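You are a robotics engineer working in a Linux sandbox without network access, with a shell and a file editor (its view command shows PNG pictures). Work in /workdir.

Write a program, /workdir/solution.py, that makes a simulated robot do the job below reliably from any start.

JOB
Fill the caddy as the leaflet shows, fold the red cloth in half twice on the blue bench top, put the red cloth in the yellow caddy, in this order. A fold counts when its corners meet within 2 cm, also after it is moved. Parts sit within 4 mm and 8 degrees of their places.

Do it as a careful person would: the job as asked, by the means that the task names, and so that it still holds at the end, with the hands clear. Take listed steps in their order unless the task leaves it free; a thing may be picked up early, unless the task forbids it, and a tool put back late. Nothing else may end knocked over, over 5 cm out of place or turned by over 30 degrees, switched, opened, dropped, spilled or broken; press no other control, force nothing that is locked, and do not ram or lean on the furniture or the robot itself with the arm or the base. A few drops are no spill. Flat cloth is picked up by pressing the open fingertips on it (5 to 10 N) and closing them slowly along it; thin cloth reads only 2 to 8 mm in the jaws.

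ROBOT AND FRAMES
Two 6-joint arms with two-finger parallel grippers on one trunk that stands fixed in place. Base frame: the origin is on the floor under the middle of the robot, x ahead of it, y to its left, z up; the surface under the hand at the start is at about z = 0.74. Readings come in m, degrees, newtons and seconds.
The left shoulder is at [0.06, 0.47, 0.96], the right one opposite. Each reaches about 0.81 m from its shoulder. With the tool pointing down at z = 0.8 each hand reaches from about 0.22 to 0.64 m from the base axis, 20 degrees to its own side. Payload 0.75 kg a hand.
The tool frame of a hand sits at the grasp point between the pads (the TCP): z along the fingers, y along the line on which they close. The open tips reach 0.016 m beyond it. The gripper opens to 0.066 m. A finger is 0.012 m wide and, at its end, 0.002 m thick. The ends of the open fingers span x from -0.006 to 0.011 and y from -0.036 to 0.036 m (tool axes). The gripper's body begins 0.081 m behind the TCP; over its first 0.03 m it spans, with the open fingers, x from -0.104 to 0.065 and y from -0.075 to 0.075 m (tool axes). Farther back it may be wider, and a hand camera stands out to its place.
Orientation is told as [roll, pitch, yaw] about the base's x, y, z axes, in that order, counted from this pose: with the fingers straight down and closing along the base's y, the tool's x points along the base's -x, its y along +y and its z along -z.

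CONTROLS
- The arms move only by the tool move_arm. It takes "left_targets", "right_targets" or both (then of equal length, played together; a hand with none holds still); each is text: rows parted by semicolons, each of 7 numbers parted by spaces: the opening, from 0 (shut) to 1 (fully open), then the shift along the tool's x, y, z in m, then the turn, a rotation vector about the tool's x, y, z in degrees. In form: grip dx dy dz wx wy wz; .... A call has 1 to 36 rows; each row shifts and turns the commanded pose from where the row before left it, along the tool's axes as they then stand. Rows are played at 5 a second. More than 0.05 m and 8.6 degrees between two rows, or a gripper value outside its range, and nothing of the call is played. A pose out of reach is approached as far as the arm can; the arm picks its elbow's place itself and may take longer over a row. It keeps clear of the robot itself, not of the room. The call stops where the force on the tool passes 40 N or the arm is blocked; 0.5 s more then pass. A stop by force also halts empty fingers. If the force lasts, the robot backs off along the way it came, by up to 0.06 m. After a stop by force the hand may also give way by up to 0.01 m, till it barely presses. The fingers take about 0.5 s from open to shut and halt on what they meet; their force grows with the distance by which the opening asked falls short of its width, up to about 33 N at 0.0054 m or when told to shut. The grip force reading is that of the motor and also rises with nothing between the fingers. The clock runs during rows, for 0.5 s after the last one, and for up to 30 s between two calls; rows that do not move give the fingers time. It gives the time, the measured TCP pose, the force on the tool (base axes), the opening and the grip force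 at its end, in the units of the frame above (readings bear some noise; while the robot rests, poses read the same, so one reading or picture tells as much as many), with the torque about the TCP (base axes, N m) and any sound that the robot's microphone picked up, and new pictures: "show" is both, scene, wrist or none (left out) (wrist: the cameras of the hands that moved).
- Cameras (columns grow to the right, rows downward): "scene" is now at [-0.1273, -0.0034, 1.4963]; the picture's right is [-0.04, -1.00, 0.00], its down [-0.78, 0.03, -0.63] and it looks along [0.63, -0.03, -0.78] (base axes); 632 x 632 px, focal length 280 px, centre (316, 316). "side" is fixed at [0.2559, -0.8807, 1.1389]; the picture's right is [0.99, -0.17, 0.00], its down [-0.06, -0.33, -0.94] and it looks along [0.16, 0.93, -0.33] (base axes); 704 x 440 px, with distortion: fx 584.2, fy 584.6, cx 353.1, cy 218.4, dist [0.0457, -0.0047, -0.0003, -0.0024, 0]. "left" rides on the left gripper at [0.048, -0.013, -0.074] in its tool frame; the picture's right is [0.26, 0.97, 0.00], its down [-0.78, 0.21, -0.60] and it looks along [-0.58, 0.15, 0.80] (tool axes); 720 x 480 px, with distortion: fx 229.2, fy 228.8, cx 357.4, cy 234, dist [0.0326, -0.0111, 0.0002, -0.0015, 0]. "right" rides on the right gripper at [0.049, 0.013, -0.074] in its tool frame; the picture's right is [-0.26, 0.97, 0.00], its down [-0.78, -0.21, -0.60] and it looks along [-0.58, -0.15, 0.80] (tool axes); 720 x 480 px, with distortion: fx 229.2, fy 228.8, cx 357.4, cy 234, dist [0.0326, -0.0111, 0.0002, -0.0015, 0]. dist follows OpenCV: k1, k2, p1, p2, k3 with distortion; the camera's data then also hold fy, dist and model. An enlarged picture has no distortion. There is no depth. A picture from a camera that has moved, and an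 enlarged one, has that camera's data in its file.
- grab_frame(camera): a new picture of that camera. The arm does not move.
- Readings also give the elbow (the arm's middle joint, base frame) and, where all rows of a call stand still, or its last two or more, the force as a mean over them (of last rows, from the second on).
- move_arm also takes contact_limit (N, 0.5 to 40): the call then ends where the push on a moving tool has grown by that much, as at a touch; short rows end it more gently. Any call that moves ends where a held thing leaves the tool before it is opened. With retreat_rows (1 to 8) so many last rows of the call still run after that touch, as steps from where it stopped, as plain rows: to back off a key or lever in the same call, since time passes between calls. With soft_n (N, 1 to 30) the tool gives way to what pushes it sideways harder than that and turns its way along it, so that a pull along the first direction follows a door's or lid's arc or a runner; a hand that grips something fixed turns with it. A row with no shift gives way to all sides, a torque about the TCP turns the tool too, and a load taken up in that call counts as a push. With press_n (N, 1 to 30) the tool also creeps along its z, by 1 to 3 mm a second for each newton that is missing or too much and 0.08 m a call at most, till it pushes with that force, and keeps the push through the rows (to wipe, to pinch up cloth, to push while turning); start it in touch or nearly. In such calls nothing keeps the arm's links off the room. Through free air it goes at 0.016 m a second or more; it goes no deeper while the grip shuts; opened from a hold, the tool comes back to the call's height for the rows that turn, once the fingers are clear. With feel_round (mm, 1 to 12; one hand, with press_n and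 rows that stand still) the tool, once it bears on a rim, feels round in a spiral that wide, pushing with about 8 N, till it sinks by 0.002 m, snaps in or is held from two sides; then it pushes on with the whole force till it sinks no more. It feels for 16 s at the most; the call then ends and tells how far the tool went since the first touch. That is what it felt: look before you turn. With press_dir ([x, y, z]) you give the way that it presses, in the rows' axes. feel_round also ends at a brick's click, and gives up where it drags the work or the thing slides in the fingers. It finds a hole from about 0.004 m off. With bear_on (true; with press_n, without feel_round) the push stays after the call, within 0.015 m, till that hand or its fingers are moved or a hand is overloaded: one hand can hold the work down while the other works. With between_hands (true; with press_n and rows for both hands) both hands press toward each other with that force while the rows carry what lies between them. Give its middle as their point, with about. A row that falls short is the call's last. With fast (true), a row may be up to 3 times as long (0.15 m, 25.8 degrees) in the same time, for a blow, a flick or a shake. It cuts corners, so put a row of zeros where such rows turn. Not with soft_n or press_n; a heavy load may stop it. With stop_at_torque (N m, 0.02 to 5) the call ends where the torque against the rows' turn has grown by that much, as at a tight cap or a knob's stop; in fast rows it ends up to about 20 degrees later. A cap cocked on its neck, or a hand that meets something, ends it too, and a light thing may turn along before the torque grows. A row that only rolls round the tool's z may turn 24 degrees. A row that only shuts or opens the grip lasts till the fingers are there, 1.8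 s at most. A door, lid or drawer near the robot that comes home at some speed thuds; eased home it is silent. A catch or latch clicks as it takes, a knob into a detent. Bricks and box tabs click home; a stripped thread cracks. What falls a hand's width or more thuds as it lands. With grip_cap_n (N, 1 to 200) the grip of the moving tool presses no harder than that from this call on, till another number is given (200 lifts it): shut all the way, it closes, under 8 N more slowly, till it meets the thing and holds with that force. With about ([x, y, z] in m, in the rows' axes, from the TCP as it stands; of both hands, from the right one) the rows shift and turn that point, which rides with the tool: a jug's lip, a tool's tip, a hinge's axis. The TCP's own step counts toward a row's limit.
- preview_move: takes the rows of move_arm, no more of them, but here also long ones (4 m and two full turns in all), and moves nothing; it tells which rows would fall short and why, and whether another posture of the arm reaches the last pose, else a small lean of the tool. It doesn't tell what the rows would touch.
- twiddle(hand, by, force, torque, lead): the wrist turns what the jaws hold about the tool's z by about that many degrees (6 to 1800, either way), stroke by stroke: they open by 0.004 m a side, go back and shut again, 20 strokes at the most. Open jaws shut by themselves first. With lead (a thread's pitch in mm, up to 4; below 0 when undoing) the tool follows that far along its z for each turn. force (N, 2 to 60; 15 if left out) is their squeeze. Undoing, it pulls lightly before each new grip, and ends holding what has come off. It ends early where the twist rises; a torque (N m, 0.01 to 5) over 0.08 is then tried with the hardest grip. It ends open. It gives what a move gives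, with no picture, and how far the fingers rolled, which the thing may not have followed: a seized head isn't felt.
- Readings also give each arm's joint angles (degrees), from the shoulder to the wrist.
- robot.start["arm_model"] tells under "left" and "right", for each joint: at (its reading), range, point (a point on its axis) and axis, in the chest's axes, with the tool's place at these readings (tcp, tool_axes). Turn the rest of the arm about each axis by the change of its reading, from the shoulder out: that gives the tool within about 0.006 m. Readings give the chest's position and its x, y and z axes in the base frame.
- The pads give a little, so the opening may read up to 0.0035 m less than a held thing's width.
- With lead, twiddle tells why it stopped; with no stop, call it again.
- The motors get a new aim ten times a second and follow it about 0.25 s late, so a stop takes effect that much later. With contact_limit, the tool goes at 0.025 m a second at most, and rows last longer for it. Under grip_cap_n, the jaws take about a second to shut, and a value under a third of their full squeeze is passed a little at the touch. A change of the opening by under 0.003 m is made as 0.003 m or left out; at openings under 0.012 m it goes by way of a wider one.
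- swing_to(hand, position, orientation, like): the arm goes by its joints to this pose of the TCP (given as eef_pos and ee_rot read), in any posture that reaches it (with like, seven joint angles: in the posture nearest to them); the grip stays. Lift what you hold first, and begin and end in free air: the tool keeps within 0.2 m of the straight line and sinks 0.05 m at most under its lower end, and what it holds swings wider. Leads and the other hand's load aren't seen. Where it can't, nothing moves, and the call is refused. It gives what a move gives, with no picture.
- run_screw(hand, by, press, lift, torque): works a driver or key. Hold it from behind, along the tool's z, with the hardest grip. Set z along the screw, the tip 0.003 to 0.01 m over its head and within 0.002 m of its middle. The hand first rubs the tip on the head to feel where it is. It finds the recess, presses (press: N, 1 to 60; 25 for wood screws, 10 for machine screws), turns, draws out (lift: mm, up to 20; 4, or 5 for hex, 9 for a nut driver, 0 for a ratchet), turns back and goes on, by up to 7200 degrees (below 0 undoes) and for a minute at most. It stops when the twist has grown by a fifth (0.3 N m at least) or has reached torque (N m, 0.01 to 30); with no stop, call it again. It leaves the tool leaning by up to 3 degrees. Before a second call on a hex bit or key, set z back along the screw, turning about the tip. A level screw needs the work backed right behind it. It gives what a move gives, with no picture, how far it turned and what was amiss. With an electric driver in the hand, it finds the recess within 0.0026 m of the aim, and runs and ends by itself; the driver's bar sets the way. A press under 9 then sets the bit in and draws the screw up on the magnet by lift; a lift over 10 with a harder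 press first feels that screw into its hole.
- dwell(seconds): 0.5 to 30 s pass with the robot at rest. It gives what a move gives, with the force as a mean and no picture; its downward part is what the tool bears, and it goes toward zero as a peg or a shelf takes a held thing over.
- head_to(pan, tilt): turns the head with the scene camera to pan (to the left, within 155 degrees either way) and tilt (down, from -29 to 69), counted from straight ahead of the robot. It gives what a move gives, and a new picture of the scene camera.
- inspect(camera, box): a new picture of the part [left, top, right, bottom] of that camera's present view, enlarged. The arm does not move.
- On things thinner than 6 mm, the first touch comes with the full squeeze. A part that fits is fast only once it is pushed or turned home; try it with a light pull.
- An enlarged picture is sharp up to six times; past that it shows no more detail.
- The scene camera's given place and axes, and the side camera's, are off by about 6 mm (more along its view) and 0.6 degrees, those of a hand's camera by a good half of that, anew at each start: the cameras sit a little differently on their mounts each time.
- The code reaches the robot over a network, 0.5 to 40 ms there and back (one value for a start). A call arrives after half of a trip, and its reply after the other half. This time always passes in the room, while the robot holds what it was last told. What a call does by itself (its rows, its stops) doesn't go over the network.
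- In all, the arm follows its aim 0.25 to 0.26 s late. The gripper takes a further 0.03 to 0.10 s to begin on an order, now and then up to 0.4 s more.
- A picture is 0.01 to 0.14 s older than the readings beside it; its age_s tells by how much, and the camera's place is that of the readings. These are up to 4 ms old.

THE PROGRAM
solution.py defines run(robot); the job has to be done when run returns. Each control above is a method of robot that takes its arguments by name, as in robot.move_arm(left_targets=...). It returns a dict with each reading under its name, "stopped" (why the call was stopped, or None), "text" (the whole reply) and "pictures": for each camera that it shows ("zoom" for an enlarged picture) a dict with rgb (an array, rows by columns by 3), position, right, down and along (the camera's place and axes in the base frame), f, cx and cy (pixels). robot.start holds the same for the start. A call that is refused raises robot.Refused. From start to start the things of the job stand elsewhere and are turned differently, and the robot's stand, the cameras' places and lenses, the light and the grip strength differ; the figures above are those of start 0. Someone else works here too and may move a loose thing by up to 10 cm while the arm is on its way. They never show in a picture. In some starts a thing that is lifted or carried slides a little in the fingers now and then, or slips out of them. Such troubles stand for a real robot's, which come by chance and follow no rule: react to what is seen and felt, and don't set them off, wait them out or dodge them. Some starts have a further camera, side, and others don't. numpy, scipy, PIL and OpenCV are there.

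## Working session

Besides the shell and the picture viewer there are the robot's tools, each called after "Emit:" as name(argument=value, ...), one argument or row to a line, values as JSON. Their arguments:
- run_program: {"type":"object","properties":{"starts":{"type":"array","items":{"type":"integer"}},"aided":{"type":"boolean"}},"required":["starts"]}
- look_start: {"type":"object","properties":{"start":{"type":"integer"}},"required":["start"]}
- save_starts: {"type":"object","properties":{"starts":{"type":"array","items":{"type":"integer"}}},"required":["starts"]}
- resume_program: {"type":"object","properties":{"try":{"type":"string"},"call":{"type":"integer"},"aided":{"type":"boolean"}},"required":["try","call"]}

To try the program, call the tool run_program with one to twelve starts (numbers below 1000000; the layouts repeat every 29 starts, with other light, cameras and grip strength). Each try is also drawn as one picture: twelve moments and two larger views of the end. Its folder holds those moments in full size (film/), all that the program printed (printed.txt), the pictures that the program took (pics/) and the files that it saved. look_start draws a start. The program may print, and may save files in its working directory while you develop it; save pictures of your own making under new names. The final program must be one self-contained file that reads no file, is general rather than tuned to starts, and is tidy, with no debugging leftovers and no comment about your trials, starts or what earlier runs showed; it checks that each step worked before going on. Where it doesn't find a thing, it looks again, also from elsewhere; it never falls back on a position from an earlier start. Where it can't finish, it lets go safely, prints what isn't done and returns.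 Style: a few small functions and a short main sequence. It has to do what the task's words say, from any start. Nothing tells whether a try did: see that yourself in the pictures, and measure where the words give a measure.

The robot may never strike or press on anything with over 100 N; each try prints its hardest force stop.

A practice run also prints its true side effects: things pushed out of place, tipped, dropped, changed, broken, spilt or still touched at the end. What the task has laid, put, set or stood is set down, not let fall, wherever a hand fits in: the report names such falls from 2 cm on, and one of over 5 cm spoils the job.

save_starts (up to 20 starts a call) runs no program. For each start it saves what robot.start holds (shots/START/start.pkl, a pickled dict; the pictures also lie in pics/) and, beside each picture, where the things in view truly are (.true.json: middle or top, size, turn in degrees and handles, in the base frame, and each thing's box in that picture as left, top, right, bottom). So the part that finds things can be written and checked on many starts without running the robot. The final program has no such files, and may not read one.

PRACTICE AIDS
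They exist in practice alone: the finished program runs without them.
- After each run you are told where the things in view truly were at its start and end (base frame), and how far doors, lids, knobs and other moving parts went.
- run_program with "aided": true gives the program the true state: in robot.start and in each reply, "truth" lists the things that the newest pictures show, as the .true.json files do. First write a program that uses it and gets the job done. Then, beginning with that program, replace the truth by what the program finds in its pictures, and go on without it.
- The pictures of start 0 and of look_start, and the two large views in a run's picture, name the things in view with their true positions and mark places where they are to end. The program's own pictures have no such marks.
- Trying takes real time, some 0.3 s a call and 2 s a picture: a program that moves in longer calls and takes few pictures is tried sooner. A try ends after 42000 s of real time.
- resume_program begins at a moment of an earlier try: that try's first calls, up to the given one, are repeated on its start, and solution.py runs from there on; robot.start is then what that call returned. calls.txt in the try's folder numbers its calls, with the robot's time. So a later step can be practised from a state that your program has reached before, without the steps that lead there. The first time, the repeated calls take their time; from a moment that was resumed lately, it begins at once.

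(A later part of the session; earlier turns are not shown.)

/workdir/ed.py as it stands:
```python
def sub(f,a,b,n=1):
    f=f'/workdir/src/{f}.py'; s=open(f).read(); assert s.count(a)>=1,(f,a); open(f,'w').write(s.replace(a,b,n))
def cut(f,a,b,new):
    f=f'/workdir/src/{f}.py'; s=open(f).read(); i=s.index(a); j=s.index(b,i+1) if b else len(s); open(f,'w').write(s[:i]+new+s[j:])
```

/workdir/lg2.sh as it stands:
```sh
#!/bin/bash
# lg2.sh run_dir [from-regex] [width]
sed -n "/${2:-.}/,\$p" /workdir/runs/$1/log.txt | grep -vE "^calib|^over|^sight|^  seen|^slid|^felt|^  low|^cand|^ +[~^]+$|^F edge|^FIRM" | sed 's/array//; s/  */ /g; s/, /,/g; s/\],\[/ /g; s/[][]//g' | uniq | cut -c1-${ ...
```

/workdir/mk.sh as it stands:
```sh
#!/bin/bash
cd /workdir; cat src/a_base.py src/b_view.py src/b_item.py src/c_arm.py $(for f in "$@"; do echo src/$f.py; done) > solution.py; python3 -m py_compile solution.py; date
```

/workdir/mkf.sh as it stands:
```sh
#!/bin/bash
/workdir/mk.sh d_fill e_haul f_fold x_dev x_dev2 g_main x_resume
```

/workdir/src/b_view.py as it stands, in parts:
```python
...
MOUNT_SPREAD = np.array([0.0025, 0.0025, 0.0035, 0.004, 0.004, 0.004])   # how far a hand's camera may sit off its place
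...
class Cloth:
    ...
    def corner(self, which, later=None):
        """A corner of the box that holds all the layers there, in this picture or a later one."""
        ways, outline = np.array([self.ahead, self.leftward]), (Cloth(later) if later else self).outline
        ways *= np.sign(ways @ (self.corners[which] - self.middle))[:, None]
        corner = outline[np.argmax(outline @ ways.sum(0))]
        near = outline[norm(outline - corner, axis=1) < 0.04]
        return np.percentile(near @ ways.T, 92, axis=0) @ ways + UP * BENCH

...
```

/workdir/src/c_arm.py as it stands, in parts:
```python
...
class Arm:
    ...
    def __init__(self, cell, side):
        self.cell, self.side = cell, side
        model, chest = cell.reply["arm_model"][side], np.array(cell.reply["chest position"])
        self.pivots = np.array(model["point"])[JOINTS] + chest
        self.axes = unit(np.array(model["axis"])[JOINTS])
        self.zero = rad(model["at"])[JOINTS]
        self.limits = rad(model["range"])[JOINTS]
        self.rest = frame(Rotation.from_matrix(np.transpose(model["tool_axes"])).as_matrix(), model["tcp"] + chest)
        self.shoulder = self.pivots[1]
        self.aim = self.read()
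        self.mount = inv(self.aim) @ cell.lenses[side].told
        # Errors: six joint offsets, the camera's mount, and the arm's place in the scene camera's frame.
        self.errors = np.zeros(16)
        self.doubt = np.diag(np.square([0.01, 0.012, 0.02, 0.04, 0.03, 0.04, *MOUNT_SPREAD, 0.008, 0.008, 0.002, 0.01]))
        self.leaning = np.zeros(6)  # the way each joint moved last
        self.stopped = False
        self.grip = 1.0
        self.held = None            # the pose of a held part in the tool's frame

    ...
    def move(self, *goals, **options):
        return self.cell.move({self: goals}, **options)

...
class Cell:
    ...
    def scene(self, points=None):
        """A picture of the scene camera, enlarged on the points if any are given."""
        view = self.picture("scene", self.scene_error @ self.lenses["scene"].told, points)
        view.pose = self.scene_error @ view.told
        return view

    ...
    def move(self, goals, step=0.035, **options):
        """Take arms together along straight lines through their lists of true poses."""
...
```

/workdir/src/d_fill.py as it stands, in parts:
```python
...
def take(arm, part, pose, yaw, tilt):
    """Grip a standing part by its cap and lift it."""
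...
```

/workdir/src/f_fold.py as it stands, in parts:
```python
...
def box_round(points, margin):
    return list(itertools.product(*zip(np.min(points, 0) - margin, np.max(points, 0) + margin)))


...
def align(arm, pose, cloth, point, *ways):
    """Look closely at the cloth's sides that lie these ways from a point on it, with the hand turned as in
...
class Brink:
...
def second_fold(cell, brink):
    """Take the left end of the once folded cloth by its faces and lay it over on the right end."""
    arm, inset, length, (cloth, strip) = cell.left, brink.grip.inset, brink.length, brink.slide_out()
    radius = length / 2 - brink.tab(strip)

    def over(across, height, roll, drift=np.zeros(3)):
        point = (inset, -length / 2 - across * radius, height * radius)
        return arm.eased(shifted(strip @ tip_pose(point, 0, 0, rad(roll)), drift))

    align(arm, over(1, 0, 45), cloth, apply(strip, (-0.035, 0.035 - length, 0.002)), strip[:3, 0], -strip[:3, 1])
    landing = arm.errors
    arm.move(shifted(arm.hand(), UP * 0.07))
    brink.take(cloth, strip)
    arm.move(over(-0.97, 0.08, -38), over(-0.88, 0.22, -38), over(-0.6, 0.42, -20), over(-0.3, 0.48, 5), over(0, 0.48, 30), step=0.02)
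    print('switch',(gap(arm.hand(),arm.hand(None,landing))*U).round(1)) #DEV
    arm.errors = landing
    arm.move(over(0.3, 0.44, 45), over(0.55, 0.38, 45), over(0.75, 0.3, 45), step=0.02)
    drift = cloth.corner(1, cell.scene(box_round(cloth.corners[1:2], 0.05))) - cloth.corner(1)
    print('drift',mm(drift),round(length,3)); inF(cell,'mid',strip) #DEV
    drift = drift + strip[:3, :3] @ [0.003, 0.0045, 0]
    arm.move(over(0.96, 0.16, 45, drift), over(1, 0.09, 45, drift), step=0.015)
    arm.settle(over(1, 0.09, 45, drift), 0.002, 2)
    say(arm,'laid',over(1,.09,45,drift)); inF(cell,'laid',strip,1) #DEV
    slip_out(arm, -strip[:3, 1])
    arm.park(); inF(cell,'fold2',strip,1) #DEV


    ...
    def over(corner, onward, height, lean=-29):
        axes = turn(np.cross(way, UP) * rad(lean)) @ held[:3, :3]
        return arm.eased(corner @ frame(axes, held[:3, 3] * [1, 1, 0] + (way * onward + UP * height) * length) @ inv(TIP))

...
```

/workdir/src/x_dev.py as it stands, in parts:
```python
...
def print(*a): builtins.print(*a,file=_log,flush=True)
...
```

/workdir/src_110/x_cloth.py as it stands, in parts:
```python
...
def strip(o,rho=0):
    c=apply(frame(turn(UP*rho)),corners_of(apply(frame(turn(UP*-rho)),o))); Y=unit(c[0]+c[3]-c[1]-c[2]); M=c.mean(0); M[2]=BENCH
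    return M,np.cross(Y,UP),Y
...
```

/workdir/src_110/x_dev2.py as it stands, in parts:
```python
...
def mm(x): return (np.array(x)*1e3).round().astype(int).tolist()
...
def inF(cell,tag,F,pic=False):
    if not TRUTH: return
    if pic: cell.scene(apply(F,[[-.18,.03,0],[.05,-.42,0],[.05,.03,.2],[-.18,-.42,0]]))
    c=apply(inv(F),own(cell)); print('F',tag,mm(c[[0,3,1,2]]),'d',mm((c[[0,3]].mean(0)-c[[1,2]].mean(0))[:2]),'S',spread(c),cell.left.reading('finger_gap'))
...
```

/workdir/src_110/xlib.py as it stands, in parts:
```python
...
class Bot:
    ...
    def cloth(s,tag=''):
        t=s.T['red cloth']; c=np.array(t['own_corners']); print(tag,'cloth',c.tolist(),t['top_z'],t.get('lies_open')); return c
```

Emit:
run_program(
  starts=[43,10,0,6,23,12,7,14],
  aided=true,
)

```text
start 43: the program ran to its end; ended at 59 s after 52 calls; force stops 0; side effects: none; picture: runs/114_start43/film.png
truly, at the start (base frame, m): red capped bottle middle [0.285, -0.339, 0.782], turned -99.0 degrees; green capped bottle middle [0.22, -0.378, 0.782], turned 176.0 degrees; blue capped bottle middle [0.285, -0.238, 0.782], turned -159.0 degrees; purple capped bottle middle [0.408, -0.484, 0.782], turned 85.0 degrees; small spirit bottle middle [0.252, -0.16, 0.785], turned 67.0 degrees; thermometer case middle [0.606, -0.09, 0.807], turned -92.0 degrees; black labelling marker middle [0.608, -0.042, 0.807], turned -92.0 degrees; red cloth middle [0.387, 0.146, 0.741], its own corners [[0.242, 0.352, 0.741], [0.225, -0.031, 0.742], [0.523, -0.053, 0.741], [0.54, 0.328, 0.741]], 100% lying open; blue bench top top [0.56, 0.005, 0.74], turned -90.0 degrees; yellow caddy top [0.455, -0.272, 0.745], turned -90.0 degrees; yellow caddy middle [0.455,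 -0.3, 0.757], turned -90.0 degrees; pen stand middle [0.607, -0.066, 0.755], turned -92.0 degrees
truly, at the end (base frame, m): red capped bottle middle [0.285, -0.339, 0.782], turned -99.0 degrees; green capped bottle middle [0.22, -0.378, 0.782], turned 176.0 degrees; blue capped bottle middle [0.285, -0.238, 0.782], turned -159.0 degrees; purple capped bottle middle [0.408, -0.484, 0.782], turned 85.0 degrees; small spirit bottle middle [0.252, -0.16, 0.785], turned 67.0 degrees; thermometer case middle [0.606, -0.09, 0.807], turned -92.0 degrees; black labelling marker middle [0.608, -0.042, 0.807], turned -92.0 degrees; red cloth middle [0.387, 0.146, 0.741], its own corners [[0.242, 0.352, 0.741], [0.225, -0.031, 0.742], [0.523, -0.053, 0.741], [0.54, 0.328, 0.741]], 100% lying open; blue bench top top [0.56, 0.005, 0.74], turned -90.0 degrees; yellow caddy top [0.455, -0.272, 0.745], turned -90.0 degrees

start 10: the program ran to its end; ended at 59 s after 51 calls; force stops 0; side effects: none; picture: runs/114_start10/film.png
truly, at the start (base frame, m): red capped bottle middle [0.289, -0.432, 0.782], turned -123.0 degrees; green capped bottle middle [0.248, -0.049, 0.782], turned 91.0 degrees; blue capped bottle middle [0.25, -0.113, 0.782], turned 57.0 degrees; purple capped bottle middle [0.268, -0.302, 0.782], turned 114.0 degrees; small spirit bottle middle [0.303, -0.028, 0.785], turned 63.0 degrees; thermometer case middle [0.599, -0.004, 0.807], turned -94.0 degrees; black labelling marker middle [0.602, 0.044, 0.807], turned -94.0 degrees; red cloth middle [0.41, 0.204, 0.741], its own corners [[0.246, 0.395, 0.741], [0.266, 0.012, 0.742], [0.565, 0.019, 0.741], [0.545, 0.401, 0.741]], 100% lying open; blue bench top top [0.56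, 0.105, 0.74], turned -90.0 degrees; yellow caddy top [0.455, -0.172, 0.745], turned -90.0 degrees; yellow caddy middle [0.455, -0.2, 0.757], turned -90.0 degrees; pen stand middle [0.601, 0.02, 0.755], turned -94.0 degrees
truly, at the end (base frame, m): red capped bottle middle [0.289, -0.432, 0.782], turned -123.0 degrees; green capped bottle middle [0.248, -0.049, 0.782], turned 91.0 degrees; blue capped bottle middle [0.25, -0.113, 0.782], turned 57.0 degrees; purple capped bottle middle [0.268, -0.302, 0.782], turned 114.0 degrees; small spirit bottle middle [0.303, -0.028, 0.785], turned 63.0 degrees; thermometer case middle [0.599, -0.004, 0.807], turned -94.0 degrees; black labelling marker middle [0.602, 0.044, 0.807], turned -94.0 degrees; red cloth middle [0.41, 0.204, 0.741], its own corners [[0.246, 0.395, 0.741], [0.266, 0.012, 0.742], [0.565, 0.019, 0.741], [0.545, 0.401, 0.741]], 100% lying open; blue bench top top [0.56, 0.105, 0.74], turned -90.0 degrees; yellow caddy top [0.455, -0.172, 0.745], turned -90.0 degrees; blue cool pack middle [0.31, -0.905, 0.748], turned -6.0 degrees

start 0: the program ran to its end; ended at 62 s after 56 calls; force stops 0; side effects: none; picture: runs/114_start0/film.png
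truly, at the start (base frame, m): red capped bottle middle [0.466, -0.406, 0.782], turned 95.0 degrees; green capped bottle middle [0.276, -0.023, 0.782], turned 20.0 degrees; blue capped bottle middle [0.278, -0.134, 0.782], turned -75.0 degrees; purple capped bottle middle [0.255, -0.233, 0.782], turned -173.0 degrees; small spirit bottle middle [0.432, -0.023, 0.785], turned -126.0 degrees; thermometer case middle [0.602, 0.0, 0.807], turned -98.0 degrees; black labelling marker middle [0.609, 0.048, 0.807], turned -98.0 degrees; red cloth middle [0.384, 0.258, 0.741], its own corners [[0.206, 0.435, 0.741], [0.256, 0.056, 0.742], [0.553, 0.086, 0.741], [0.503, 0.464, 0.741]], 100% lying open; blue bench top top [0.56, 0.105, 0.74], turned -90.0 degrees; yellow caddy top [0.455, -0.172, 0.745], turned -90.0 degrees; yellow caddy middle [0.455, -0.2, 0.757], turned -90.0 degrees; pen stand middle [0.606, 0.024, 0.755], turned -98.0 degrees
truly, at the end (base frame, m): red capped bottle middle [0.466, -0.406, 0.782], turned 95.0 degrees; green capped bottle middle [0.276, -0.023, 0.782], turned 20.0 degrees; blue capped bottle middle [0.278, -0.134, 0.782], turned -75.0 degrees; purple capped bottle middle [0.255, -0.233, 0.782], turned -173.0 degrees; small spirit bottle middle [0.432, -0.023, 0.785], turned -126.0 degrees; thermometer case middle [0.602, 0.0, 0.807], turned -98.0 degrees; black labelling marker middle [0.609, 0.048, 0.807], turned -98.0 degrees; red cloth middle [0.384, 0.258, 0.741], its own corners [[0.206, 0.435, 0.741], [0.256, 0.056, 0.742], [0.553, 0.086, 0.741], [0.503, 0.464, 0.741]], 100% lying open; blue bench top top [0.56, 0.105, 0.74], turned -90.0 degrees; yellow caddy top [0.455, -0.172, 0.745], turned -90.0 degrees; blue cool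 pack middle [0.31, -0.905, 0.748], turned -6.0 degrees

start 6: the program ran to its end; ended at 64 s after 58 calls; force stops 0; side effects: none; picture: runs/114_start6/film.png
truly, at the start (base frame, m): red capped bottle middle [0.347, -0.332, 0.782], turned 48.0 degrees; green capped bottle middle [0.399, -0.254, 0.782], turned -22.0 degrees; blue capped bottle middle [0.354, -0.482, 0.782], turned -89.0 degrees; purple capped bottle middle [0.318, -0.593, 0.782], turned -29.0 degrees; small spirit bottle middle [0.311, -0.209, 0.785], turned -120.0 degrees; thermometer case middle [0.661, -0.174, 0.807], turned -106.0 degrees; black labelling marker middle [0.674, -0.128, 0.807], turned -106.0 degrees; red cloth middle [0.455, 0.02, 0.741], its own corners [[0.285, 0.205, 0.741], [0.318, -0.176, 0.742], [0.616, -0.159, 0.741], [0.583, 0.221, 0.741]], 100% lying open; blue bench top top [0.61, -0.095, 0.74], turned -90.0 degrees; yellow caddy top [0.574, -0.518, 0.745], turned 119.0 degrees; yellow caddy middle [0.56, -0.494, 0.757], turned 119.0 degrees; pen stand middle [0.667, -0.151, 0.755], turned -106.0 degrees
truly, at the end (base frame, m): red capped bottle middle [0.347, -0.332, 0.782], turned 48.0 degrees; green capped bottle middle [0.399, -0.254, 0.782], turned -22.0 degrees; blue capped bottle middle [0.354, -0.482, 0.782], turned -89.0 degrees; purple capped bottle middle [0.318, -0.593, 0.782], turned -29.0 degrees; small spirit bottle middle [0.311, -0.209, 0.785], turned -120.0 degrees; thermometer case middle [0.661, -0.174, 0.807], turned -106.0 degrees; black labelling marker middle [0.674, -0.128, 0.807], turned -106.0 degrees; red cloth middle [0.455, 0.02, 0.741], its own corners [[0.285, 0.205, 0.741], [0.318, -0.176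, 0.742], [0.616, -0.159, 0.741], [0.583, 0.221, 0.741]], 100% lying open; blue bench top top [0.61, -0.095, 0.74], turned -90.0 degrees; yellow caddy top [0.574, -0.518, 0.745], turned 119.0 degrees

start 23: the program ran to its end; ended at 63 s after 56 calls; force stops 0; side effects: none; picture: runs/114_start23/film.png
truly, at the start (base frame, m): red capped bottle middle [0.268, -0.536, 0.782], turned 158.0 degrees; green capped bottle middle [0.476, -0.12, 0.782], turned 154.0 degrees; blue capped bottle middle [0.276, -0.342, 0.782], turned -62.0 degrees; purple capped bottle middle [0.237, -0.421, 0.782], turned -87.0 degrees; small spirit bottle middle [0.385, -0.136, 0.785], turned 146.0 degrees; thermometer case middle [0.615, -0.082, 0.807], turned -71.0 degrees; black labelling marker middle [0.599, -0.037, 0.807], turned -71.0 degrees; red cloth middle [0.385, 0.134, 0.741], its own corners [[0.227, 0.329, 0.741], [0.236, -0.053, 0.742], [0.534, -0.055, 0.741], [0.526, 0.327, 0.741]], 100% lying open; blue bench top top [0.56, 0.005, 0.74], turned -90.0 degrees; yellow caddy top [0.453, -0.36, 0.745], turned 12.0 degrees; pen stand middle [0.607, -0.06, 0.755], turned -71.0 degrees; yellow caddy middle [0.48, -0.354, 0.757], turned 12.0 degrees; leaflet middle [0.773, 0.085, 0.873], turned -90.0 degrees
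truly, at the end (base frame, m): red capped bottle middle [0.268, -0.536, 0.782], turned 158.0 degrees; green capped bottle middle [0.476, -0.12, 0.782], turned 154.0 degrees; blue capped bottle middle [0.276, -0.342, 0.782], turned -62.0 degrees; purple capped bottle middle [0.237, -0.421, 0.782], turned -87.0 degrees; small spirit bottle middle [0.385, -0.136, 0.785], turned 146.0 degrees; thermometer case middle [0.615, -0.082, 0.807], turned -71.0 degrees; black labelling marker middle [0.599, -0.037, 0.807], turned -71.0 degrees; red cloth middle [0.385, 0.134, 0.741], its own corners [[0.227, 0.329, 0.741], [0.236, -0.053, 0.742], [0.534, -0.055, 0.741], [0.526, 0.327, 0.741]], 100% lying open; blue bench top top [0.56, 0.005, 0.74], turned -90.0 degrees; yellow caddy top [0.453, -0.36, 0.745], turned 12.0 degrees

start 12: the program ran to its end; ended at 59 s after 51 calls; force stops 0; side effects: none; picture: runs/114_start12/film.png
truly, at the start (base frame, m): red capped bottle middle [0.269, -0.446, 0.782], turned -63.0 degrees; green capped bottle middle [0.274, -0.356, 0.782], turned -107.0 degrees; blue capped bottle middle [0.263, -0.554, 0.782], turned -49.0 degrees; purple capped bottle middle [0.42, -0.227, 0.782], turned 9.0 degrees; small spirit bottle middle [0.35, -0.222, 0.785], turned 122.0 degrees; thermometer case middle [0.643, -0.229, 0.807], turned -94.0 degrees; black labelling marker middle [0.646, -0.181, 0.807], turned -94.0 degrees; red cloth middle [0.415, 0.072, 0.741], its own corners [[0.259, 0.269, 0.741], [0.263, -0.113, 0.742], [0.562, -0.119, 0.741], [0.558, 0.263, 0.741]], 100% lying open; blue bench top top [0.56, -0.095, 0.74], turned -90.0 degrees; yellow caddy top [0.467, -0.477, 0.745], turned 75.0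 degrees; yellow caddy middle [0.474, -0.45, 0.757], turned 75.0 degrees; leaflet middle [0.682, 0.089, 0.873], turned -89.0 degrees; pen stand middle [0.645, -0.205, 0.755], turned -94.0 degrees
truly, at the end (base frame, m): red capped bottle middle [0.269, -0.446, 0.782], turned -63.0 degrees; green capped bottle middle [0.274, -0.356, 0.782], turned -107.0 degrees; blue capped bottle middle [0.263, -0.554, 0.782], turned -49.0 degrees; purple capped bottle middle [0.42, -0.227, 0.782], turned 9.0 degrees; small spirit bottle middle [0.35, -0.222, 0.785], turned 122.0 degrees; thermometer case middle [0.643, -0.229, 0.807], turned -94.0 degrees; black labelling marker middle [0.646, -0.181, 0.807], turned -94.0 degrees; red cloth middle [0.415, 0.072, 0.741], its own corners [[0.259, 0.269, 0.741], [0.263, -0.113, 0.742], [0.562, -0.119, 0.741], [0.558, 0.263, 0.741]], 100% lying open; blue bench top top [0.56, -0.095, 0.74], turned -90.0 degrees; yellow caddy top [0.467, -0.477, 0.745], turned 75.0 degrees; yellow caddy middle [0.474, -0.45, 0.757], turned 75.0 degrees

start 7: the program ran to its end; ended at 59 s after 52 calls; force stops 0; side effects: none; picture: runs/114_start7/film.png
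truly, at the start (base frame, m): red capped bottle middle [0.364, -0.163, 0.782], turned 6.0 degrees; green capped bottle middle [0.26, -0.416, 0.782], turned 12.0 degrees; blue capped bottle middle [0.33, -0.567, 0.782], turned -50.0 degrees; purple capped bottle middle [0.254, -0.259, 0.782], turned 51.0 degrees; small spirit bottle middle [0.254, -0.187, 0.785], turned 55.0 degrees; thermometer case middle [0.611, -0.166, 0.807], turned -107.0 degrees; black labelling marker middle [0.625, -0.12, 0.807], turned -107.0 degrees; red cloth middle [0.384, 0.06, 0.741], its own corners [[0.226, 0.256, 0.741], [0.234, -0.127, 0.742], [0.533, -0.13, 0.741], [0.525, 0.252, 0.741]], 100% lying open; blue bench top top [0.56, -0.045, 0.74], turned -90.0 degrees; yellow caddy top [0.455, -0.322, 0.745], turned -90.0 degrees; yellow caddy middle [0.455, -0.35, 0.757], turned -90.0 degrees; pen stand middle [0.618, -0.143, 0.755], turned -107.0 degrees
truly, at the end (base frame, m): red capped bottle middle [0.364, -0.163, 0.782], turned 6.0 degrees; green capped bottle middle [0.26, -0.416, 0.782], turned 12.0 degrees; blue capped bottle middle [0.33, -0.567, 0.782], turned -50.0 degrees; purple capped bottle middle [0.254, -0.259, 0.782], turned 51.0 degrees; small spirit bottle middle [0.254, -0.187, 0.785], turned 55.0 degrees; thermometer case middle [0.611, -0.166, 0.807], turned -107.0 degrees; black labelling marker middle [0.625, -0.12, 0.807], turned -107.0 degrees; red cloth middle [0.384, 0.06, 0.741], its own corners [[0.226, 0.256, 0.741], [0.234, -0.127, 0.742], [0.533, -0.13, 0.741], [0.525, 0.252, 0.741]], 100% lying open; blue bench top top [0.56, -0.045, 0.74], turned -90.0 degrees; yellow caddy top [0.455, -0.322, 0.745], turned -90.0 degrees

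start 14: the program ran to its end; ended at 63 s after 57 calls; force stops 0; side effects: none; picture: runs/114_start14/film.png
truly, at the start (base frame, m): red capped bottle middle [0.285, -0.339, 0.782], turned -99.0 degrees; green capped bottle middle [0.22, -0.378, 0.782], turned 176.0 degrees; blue capped bottle middle [0.285, -0.238, 0.782], turned -159.0 degrees; purple capped bottle middle [0.408, -0.484, 0.782], turned 85.0 degrees; small spirit bottle middle [0.252, -0.16, 0.785], turned 67.0 degrees; thermometer case middle [0.606, -0.09, 0.807], turned -92.0 degrees; black labelling marker middle [0.608, -0.042, 0.807], turned -92.0 degrees; red cloth middle [0.387, 0.146, 0.741], its own corners [[0.242, 0.352, 0.741], [0.225, -0.031, 0.742], [0.523, -0.053, 0.741], [0.54, 0.328, 0.741]], 100% lying open; blue bench top top [0.56, 0.005, 0.74], turned -90.0 degrees; yellow caddy top [0.455, -0.272, 0.745], turned -90.0 degrees; yellow caddy middle [0.455, -0.3, 0.757], turned -90.0 degrees; pen stand middle [0.607, -0.066, 0.755], turned -92.0 degrees
truly, at the end (base frame, m): red capped bottle middle [0.285, -0.339, 0.782], turned -99.0 degrees; green capped bottle middle [0.22, -0.378, 0.782], turned 176.0 degrees; blue capped bottle middle [0.285, -0.238, 0.782], turned -159.0 degrees; purple capped bottle middle [0.408, -0.484, 0.782], turned 85.0 degrees; small spirit bottle middle [0.252, -0.16, 0.785], turned 67.0 degrees; thermometer case middle [0.606, -0.09, 0.807], turned -92.0 degrees; black labelling marker middle [0.608, -0.042, 0.807], turned -92.0 degrees; red cloth middle [0.387, 0.146, 0.741], its own corners [[0.242, 0.352, 0.741], [0.225, -0.031, 0.742], [0.523, -0.053, 0.741], [0.54, 0.328, 0.741]], 100% lying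 open; blue bench top top [0.56, 0.005, 0.74], turned -90.0 degrees; yellow caddy top [0.455, -0.272, 0.745], turned -90.0 degrees
```

```bash
cd /workdir && for d in runs/114_start*; do echo $d $(grep -m4 "^calib left" $d/log.txt | sed 's/calib left//; s/[][]//g' | awk '{printf "%d:%.0f ", $1, sqrt($2*$2+$3*$3+$4*$4)}') '|' $(grep -m4 "^calib right" $d/log.txt | sed 's/calib right//; s/[][]//g' | awk '{printf "%d:%.0f ", $1, sqrt($2*$2+$3*$3+$4*$4)}') $(grep -E "^ERR|Error|Trouble" $d/log.txt); done; ./lg2.sh 112_start15 'SAVE fold1' | head -24;  ./lg2.sh 112_start44 'SAVE fold1' | head -20
```

```text
runs/114_start0 267:4 226:2 271:1 253:1 | 303:10 309:1 300:1 315:2 ERR [2, 2, 4] [0, -1, 4]
runs/114_start10 266:9 205:2 281:2 231:1 | 314:4 296:2 293:1 313:1 ERR [0, 0, 0] [0, -1, 1]
runs/114_start12 277:24 253:2 278:3 264:1 | 261:7 305:1 213:1 268:1 ERR [-6, 0, 0] [0, -1, 0]
runs/114_start14 244:17 186:2 221:2 265:2 | 318:17 263:2 290:2 310:3 ERR [2, 6, 3] [0, 1, 3]
runs/114_start23 252:28 248:3 272:3 250:1 | 288:14 269:2 171:2 272:2 ERR [-9, 6, 1] [0, 3, 0]
runs/114_start43 223:11 182:11 215:6 239:2 | 317:10 274:2 288:2 309:3 ERR [2, 4, 2] [0, 1, 2]
runs/114_start6 311:11 236:5 282:2 292:2 | 282:15 258:1 228:1 248:6 ERR [-1, 3, 3] [0, 1, 3]
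runs/114_start7 233:14 176:1 201:2 268:2 | 308:6 286:2 290:1 315:0 ERR [-1, 6, 2] [0, 1, 2]
SAVE fold1 80.6
C see 81.6 475,394,1 rel -5,-382,0 -3,-391,1 0,-12,2 S 391 pairs 12 10 0.759 0.52 
brink 0.6241
off l t 95.1 0.394 0.647 0.747  1.2 -0.8 6.2 0.3 -0.7 0.4 F -5.2,-6.5,0.5 gap 0.0 20.0
C see 101.0 475,394,1 rel -5,-382,0 -3,-391,1 0,-12,2 S 391 pairs 12 10 0.759 0.52 
edge  23.6 -266.6 0.1 0.389
C see 126.7 452,656,-16 rel -10,-378,17 -7,-387,18 1,-7,12 S 387 pairs 14 10 0.759 0.54 
edge -0.5 0.7 -0.7 0.389
align -7,0,0
align -2,0,0
under l t 144.3 0.394 0.628 0.749  2.1 2. 1.9 0.3 -0.2 0.2 F -8.2,-5.6,3.6 gap 0.0654 0.1
shut l t 147.9 0.392 0.638 0.76   0.3 -0.7 0.8 -0.2 0.3 -0.2 F -3.2,-2.2,-2.4 gap 0.003 25.6
F shut -9,3,21 -3,-6,39 0,-364,1 4,-372,2 d -7,366 S 376 0.003
 tool -51,18,-31 -60,-258,211 -64,-265,215 -57,0,-40 0.003 25.6
switch -1. -0.1 -0.9 0. -0.1 0. 
drift 4,14,0 0.389
F mid -8,-329,82 -6,-353,64 0,-365,1 4,-373,2 d -8,28 S 92 0.0026
laid l t 155.4 0.394 0.302 0.765 -0.7 0.4 -1.2 0.2 -0.1 0.1 F 3.1,-3.6,2.2 gap 0.0026 25.1
F laid -1,-352,45 1,-377,30 0,-366,1 4,-373,2 d -2,5 S 48 0.0026
F fold2 5,-383,7 4,-379,5 -2,-362,1 2,-369,2 d 5,-15 S 23 0.0266
C see 163.1 449,275,7 rel -7,21,-6 -3,14,-5 -1,4,-2 S 23 pairs 5 8 0.771 0.27 
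SAVE fold 163.8
C see 164.9 449,275,7 rel -7,21,-6 -3,14,-5 -1,4,-2 S 23 pairs 5 8 0.771 0.27 
C see 182.6 345,485,7 rel 10,-19,-6 5,-13,-5 1,-4,-2 S 22 pairs 5 8 0.77 0.27 
SAVE fold1 77.2
C see 78.2 461,398,1 rel 15,-380,0 3,-396,0 12,-17,2 S 396 pairs 21 20 0.759 0.53 
brink 0.6141
off l t 96.4 0.391 0.633 0.741 -1.1 -4.4 0.9 -0.3 -0.2 0.1 F -5.8,-5.4,0.8 gap 0.0 25.9
C see 102.3 461,398,1 rel 15,-380,0 3,-396,0 12,-17,2 S 396 pairs 21 20 0.759 0.53 
edge  22.8 -254.7 0.5 0.393
C see 118.3 438,647,-10 rel -1,-380,11 -14,-395,11 11,-15,12 S 395 pairs 22 20 0.759 0.53 
edge -1.6 -6. -1.8 0.393
C see 131.1 437,651,-14 rel 3,-378,15 -10,-394,15 11,-13,13 S 394 pairs 21 21 0.759 0.53 
edge -2.2 -0.1 -1.2 0.393
align -2,4,0
align -3,0,0
under l t 147.8 0.388 0.616 0.747 -1. -0.1 -0.1 0.3 -0.2 0.  F 9.6,8.2,-6.8 gap 0.066 0.0
shut l t 151.1 0.393 0.63 0.767  3. 1.3 7. 0.1 -0.2 -0.2 F -4.0,-2.6,-0.6 gap 0.0024 33.1
F shut -8,-1,26 3,-11,19 1,-372,1 -11,-388,1 d 2,374 S 388 0.0024
 tool -48,15,-26 -59,-263,221 -47,-275,231 -60,11,-15 0.0024 33.1
switch -0. 2.3 0.1 0. -0.2 -0.1
drift 0,2,0 0.393
F mid -12,-344,60 -4,-343,43 1,-372,1 -11,-388,1 d -3,36 S 74 0.0024
laid l t 158.3 0.385 0.274 0.767 -0.8 -1.2 -0. 0.1 -0.3 0.1 F -7.0,7.6,4.7 gap 0.0024 33.2
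```

```bash
cd /workdir && export PYTHONPATH=/workdir && python3 - <<'E'
from ed import *
sub('c_arm','*MOUNT_SPREAD, 0.008, 0.008, 0.002, 0.01]','*MOUNT_SPREAD, 0.011, 0.011, 0.002, 0.01]')
sub('f_fold','''    align(arm, over(1, 0, 45), cloth,''','''    def moved():
        return cloth.corner(1, cell.scene(box_round(cloth.corners[1:2], 0.05))) - cloth.corner(1)

    align(arm, over(1, 0, 45), cloth,''')
sub('f_fold','''    brink.take(cloth, strip)
    arm.move(over(-0.97''','''    brink.take(cloth, strip)
    drawn_in = moved() * [-1, 1, 0]     # by the closing fingers
    arm.move(over(-0.97''')
cut('f_fold','    drift = cloth.corner(1, cell.scene','    arm.move(over(0.96','''    drift = moved() + drawn_in + strip[:3, :3] @ [0.003, 0.0045, 0]
    print('drift',mm(drawn_in),mm(drift),round(length,3)); inF(cell,'mid',strip) #DEV
''')
E
./mkf.sh; cat sm.py
```

```text
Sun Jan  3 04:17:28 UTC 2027
# sm.py run: one summary per try
import sys,glob,re
for d in sorted(glob.glob(f'runs/{sys.argv[1]}_*'),key=lambda d:int(d.split('start')[1])):
    L=open(d+'/log.txt').read().split('\n'); k=int(d.split('start')[1]); o=[]; last=None; hauls=0
    for l in L:
        if l.startswith('C '): last=l
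        S=lambda: re.search(r' S (\d+)',last)[1]
        if l.startswith('stood'): o.append('~'+l.split()[1][:2]+l.split()[-1][:-1])
        elif l.startswith('felt-in'): o.append('%'+l.split()[1][:2]+('+' if float(l.split()[2])<12 else '-'))
        elif l.startswith('SAVE fill'): o.append('FILL@%d'%float(l.split()[2]))
        elif l.startswith('Q '): o.append('Q'+'/'.join(re.findall(r'=(-?\d+)',l)))
        elif l.startswith('SAVE fold1'): o.append('f1:'+'/'.join(re.search(r'pairs (\d+) (\d+)',last).groups()))
        elif l.startswith('F fold2'): o.append('d'+re.search(r' d (\[.*?\])',l)[1].replace(' ',''))
        elif l.startswith('SAVE fold '): o.append('f2:'+S())
        elif l.startswith('haul '): o.append('h')
        elif l.startswith('brink') and 'f2' in ''.join(o): o.append('turn:'+S())
        elif l.startswith(('C hang','C laid','C in')): o.append(l.split()[1]+':'+S())
        elif l.startswith('C bay'): o.append('bay:'+S()+re.search(r"'inF', (\[.*?\])",l.split("'inF', ")[0]+"'inF', "+'[0]')[1][:0])
        elif l.startswith('STOP') and 'sank' not in l: o.append('{'+l[5:45]+'}')
        elif 'trying again' in l: o.append('<'+l.split(';')[0][4:50]+'>')
        elif l.startswith(('Stopped','The job')): o.append(l.split('. Not')[0][:70])
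    print(k,'L%d'%(k%29),re.sub(r'( h\b)+',lambda m:' %dh'%(len(m[0])//2),' '.join(o)))
```

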